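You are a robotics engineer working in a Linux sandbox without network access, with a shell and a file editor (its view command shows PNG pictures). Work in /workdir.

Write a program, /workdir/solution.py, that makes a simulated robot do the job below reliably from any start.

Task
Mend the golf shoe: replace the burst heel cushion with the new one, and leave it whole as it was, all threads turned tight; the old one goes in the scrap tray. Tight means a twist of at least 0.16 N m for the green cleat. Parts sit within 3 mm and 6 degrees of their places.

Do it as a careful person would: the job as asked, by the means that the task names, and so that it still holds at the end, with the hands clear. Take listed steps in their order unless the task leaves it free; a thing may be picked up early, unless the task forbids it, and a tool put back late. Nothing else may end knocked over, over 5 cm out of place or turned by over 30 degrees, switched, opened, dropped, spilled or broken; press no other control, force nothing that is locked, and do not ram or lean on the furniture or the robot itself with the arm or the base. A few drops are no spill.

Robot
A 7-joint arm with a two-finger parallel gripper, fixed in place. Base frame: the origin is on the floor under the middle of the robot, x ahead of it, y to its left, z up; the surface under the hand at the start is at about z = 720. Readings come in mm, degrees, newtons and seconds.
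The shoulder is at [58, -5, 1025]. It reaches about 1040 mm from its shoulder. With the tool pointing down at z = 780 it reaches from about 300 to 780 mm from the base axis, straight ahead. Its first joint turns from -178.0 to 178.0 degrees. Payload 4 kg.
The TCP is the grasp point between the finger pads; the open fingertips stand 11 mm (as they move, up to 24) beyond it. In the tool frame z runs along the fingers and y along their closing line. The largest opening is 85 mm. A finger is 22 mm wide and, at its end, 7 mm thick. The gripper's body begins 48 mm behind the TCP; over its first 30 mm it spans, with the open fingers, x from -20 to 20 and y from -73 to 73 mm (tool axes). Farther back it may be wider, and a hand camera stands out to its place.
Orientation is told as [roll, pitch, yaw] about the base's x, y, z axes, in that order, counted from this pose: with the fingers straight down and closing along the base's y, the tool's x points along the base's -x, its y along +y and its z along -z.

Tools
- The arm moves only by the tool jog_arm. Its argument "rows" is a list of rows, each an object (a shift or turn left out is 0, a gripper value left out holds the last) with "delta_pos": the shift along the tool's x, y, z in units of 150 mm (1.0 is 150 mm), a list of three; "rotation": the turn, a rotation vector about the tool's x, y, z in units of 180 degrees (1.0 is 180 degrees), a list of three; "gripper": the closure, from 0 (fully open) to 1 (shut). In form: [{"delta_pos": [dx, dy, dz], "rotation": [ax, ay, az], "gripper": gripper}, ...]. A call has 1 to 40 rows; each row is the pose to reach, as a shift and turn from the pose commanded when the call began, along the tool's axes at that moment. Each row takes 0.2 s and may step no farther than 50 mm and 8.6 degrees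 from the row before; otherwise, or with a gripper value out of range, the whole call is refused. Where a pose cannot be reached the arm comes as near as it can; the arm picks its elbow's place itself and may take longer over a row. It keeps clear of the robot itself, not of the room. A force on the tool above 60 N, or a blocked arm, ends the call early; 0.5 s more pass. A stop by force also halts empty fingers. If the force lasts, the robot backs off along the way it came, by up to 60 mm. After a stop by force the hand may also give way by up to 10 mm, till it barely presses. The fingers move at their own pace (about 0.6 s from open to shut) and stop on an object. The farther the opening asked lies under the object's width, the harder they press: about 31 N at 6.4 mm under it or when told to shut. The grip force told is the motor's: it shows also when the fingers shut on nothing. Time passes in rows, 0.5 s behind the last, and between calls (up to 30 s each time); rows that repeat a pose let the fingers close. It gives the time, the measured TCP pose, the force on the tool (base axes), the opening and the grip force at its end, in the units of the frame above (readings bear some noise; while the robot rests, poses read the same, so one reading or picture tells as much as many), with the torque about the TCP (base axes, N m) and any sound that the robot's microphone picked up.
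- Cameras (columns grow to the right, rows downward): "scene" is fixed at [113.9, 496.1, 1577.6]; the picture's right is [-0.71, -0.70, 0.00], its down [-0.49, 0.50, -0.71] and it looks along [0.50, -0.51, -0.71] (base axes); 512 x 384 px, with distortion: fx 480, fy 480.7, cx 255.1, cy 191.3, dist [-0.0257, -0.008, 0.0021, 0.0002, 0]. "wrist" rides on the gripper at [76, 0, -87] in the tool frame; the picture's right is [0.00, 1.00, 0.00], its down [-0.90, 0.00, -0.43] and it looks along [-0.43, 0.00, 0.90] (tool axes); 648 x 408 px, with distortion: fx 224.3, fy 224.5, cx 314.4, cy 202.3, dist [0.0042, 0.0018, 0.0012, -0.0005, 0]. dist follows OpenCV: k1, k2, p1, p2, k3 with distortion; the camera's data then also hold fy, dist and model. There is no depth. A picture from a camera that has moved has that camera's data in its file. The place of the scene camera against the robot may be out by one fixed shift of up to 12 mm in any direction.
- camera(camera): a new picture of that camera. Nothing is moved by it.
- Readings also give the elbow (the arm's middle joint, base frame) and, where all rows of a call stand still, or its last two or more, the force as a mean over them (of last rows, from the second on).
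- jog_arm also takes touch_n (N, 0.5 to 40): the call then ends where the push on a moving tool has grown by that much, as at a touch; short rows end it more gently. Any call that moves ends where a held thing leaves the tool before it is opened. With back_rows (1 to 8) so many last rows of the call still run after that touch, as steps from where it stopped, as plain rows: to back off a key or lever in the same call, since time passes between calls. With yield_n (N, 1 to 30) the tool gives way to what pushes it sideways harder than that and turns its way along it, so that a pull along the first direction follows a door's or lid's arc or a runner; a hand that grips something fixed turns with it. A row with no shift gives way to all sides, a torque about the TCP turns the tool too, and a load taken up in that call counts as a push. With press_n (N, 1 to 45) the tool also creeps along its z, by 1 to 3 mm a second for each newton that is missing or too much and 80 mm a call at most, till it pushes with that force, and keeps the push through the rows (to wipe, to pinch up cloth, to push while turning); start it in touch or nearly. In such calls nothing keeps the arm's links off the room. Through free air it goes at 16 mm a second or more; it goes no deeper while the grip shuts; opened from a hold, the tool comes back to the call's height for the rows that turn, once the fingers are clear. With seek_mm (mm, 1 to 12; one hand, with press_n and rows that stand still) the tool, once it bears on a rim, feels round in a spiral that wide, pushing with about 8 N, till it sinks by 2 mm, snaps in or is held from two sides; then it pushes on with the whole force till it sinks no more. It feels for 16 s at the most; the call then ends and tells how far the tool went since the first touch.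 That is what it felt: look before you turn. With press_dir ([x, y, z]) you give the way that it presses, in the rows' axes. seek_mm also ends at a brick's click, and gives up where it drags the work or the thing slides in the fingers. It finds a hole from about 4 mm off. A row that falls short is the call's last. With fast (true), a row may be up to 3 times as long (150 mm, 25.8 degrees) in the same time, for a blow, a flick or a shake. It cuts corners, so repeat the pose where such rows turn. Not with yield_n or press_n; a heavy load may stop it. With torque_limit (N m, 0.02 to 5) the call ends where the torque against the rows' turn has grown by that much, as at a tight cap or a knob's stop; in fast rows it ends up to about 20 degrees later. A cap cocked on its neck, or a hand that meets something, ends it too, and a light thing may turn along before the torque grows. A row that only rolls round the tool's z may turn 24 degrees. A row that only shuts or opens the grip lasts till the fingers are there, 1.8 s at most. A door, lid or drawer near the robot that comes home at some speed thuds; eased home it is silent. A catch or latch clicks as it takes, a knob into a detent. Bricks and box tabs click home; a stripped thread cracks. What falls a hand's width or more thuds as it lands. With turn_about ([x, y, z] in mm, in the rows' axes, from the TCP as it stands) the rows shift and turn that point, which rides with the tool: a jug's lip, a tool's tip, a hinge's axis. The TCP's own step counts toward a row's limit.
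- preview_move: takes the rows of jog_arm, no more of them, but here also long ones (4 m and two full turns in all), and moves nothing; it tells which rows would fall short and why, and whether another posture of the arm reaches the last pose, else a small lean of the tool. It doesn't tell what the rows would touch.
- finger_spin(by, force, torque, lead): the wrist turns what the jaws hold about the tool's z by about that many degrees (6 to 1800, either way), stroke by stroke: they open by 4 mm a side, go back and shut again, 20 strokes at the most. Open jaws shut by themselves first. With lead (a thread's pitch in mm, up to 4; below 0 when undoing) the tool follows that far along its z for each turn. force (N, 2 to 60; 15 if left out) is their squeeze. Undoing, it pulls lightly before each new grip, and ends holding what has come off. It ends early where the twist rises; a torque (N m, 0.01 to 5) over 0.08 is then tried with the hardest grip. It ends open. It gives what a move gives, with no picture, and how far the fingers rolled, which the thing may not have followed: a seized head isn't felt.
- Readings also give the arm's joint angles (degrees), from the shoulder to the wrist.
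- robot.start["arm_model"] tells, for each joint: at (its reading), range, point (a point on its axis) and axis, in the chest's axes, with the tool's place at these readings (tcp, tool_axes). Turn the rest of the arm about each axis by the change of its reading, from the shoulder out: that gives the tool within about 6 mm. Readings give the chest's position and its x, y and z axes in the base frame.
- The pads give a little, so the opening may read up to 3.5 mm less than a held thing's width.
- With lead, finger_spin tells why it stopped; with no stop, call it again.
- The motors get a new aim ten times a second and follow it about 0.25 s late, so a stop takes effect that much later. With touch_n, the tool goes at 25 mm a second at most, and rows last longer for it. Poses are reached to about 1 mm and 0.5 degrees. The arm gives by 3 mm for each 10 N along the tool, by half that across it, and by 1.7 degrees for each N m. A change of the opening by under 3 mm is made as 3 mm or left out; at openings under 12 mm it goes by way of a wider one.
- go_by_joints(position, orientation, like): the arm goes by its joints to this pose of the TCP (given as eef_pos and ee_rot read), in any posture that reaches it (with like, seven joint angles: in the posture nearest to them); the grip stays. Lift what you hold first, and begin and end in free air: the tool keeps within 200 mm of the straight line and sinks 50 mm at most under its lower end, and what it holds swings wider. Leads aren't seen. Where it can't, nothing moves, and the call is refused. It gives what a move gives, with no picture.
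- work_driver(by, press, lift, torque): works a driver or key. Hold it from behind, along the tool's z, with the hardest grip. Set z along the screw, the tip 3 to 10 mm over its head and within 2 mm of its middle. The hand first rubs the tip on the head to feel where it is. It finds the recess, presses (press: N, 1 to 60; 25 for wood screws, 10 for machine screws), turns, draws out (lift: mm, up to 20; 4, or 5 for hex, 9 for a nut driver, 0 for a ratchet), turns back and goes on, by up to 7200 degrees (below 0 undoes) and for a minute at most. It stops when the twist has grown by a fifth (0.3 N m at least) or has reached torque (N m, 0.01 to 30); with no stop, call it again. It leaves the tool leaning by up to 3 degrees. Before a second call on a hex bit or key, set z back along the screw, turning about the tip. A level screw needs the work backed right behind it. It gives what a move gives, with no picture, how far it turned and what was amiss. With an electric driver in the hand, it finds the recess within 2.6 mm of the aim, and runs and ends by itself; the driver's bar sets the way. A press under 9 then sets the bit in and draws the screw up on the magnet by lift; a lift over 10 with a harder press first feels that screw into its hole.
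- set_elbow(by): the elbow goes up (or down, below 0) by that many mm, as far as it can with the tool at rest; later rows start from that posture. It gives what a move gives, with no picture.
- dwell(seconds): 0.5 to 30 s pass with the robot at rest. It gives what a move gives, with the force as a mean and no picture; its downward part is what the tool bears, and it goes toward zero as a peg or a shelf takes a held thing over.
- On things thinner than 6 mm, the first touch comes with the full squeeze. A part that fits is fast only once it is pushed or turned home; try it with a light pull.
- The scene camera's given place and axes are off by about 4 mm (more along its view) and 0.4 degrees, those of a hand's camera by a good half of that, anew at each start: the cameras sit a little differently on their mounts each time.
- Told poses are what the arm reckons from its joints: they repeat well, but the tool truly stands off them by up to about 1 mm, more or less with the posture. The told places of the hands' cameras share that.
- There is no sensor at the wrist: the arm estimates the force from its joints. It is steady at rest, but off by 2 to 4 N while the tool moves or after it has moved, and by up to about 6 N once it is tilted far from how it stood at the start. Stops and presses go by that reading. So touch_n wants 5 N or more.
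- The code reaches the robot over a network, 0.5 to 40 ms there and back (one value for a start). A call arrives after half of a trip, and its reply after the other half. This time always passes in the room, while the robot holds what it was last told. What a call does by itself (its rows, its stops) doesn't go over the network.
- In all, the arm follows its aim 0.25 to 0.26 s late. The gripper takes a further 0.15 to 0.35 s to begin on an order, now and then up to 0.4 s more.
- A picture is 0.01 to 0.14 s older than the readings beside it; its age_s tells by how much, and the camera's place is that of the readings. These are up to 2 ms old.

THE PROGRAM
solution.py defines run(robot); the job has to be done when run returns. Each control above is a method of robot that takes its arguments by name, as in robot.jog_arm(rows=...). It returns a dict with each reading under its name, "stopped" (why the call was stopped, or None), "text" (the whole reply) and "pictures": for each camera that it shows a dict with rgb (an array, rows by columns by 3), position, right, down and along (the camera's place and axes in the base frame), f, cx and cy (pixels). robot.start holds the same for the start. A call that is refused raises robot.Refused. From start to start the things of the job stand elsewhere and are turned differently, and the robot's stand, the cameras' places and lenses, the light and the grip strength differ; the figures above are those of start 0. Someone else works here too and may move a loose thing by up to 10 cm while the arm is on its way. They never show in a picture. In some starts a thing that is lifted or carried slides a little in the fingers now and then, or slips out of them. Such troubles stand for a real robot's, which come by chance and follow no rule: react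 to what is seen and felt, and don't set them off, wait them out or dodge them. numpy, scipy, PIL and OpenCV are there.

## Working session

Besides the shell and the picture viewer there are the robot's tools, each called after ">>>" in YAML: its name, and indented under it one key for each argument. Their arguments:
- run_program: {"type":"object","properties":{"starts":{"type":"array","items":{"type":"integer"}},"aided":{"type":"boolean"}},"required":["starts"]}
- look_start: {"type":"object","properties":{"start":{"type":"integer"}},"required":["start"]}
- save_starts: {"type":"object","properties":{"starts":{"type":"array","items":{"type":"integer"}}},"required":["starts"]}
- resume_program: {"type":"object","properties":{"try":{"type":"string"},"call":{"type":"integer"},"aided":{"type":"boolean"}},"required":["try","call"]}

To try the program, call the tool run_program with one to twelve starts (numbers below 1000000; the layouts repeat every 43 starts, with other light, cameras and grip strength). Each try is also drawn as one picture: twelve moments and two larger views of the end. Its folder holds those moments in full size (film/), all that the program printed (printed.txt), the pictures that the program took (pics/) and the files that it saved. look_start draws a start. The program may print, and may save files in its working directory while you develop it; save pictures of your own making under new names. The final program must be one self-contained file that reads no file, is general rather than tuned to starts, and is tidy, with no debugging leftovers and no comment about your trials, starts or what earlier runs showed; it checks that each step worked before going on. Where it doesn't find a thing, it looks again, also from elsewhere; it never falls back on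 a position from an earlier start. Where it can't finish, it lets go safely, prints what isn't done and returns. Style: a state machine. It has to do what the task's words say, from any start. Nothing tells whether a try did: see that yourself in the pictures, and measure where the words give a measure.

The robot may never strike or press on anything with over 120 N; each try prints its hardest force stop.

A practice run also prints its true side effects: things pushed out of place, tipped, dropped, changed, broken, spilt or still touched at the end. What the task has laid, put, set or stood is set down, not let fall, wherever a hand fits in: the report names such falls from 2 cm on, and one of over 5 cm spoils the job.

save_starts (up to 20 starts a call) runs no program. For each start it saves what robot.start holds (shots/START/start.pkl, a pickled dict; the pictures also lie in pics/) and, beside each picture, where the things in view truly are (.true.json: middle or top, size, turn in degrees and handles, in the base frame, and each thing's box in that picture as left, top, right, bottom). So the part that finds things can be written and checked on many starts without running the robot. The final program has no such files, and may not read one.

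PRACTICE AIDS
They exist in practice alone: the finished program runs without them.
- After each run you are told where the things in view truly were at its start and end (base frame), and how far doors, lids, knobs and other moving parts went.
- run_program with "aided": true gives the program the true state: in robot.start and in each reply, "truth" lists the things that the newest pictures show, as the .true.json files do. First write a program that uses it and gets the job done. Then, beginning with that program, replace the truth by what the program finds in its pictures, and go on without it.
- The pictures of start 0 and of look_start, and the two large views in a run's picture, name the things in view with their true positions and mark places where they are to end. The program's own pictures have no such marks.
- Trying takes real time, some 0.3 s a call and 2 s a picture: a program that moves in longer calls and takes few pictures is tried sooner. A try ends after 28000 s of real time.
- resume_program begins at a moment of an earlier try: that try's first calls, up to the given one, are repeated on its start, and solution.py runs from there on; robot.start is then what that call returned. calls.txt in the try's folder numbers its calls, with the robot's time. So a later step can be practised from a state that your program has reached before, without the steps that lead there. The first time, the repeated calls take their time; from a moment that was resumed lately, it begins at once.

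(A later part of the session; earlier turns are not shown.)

View /tmp/a897.png

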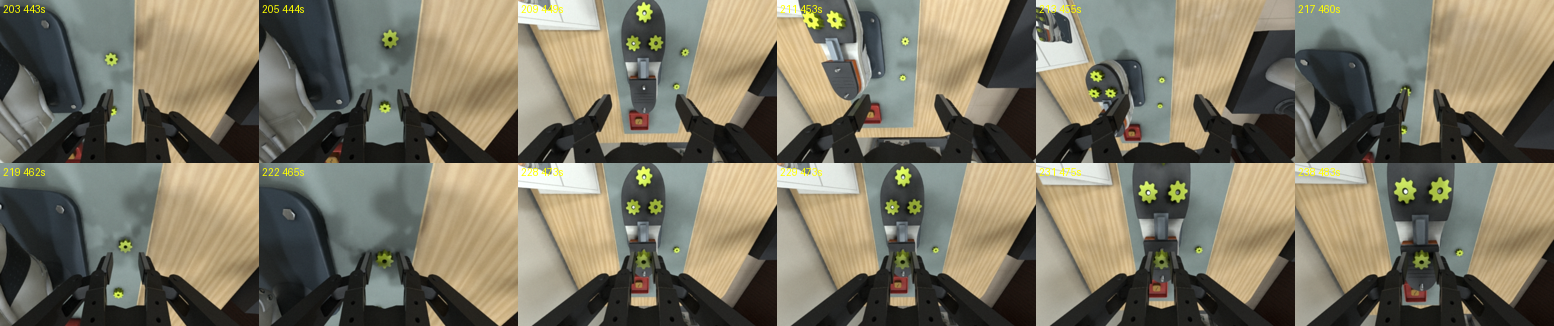

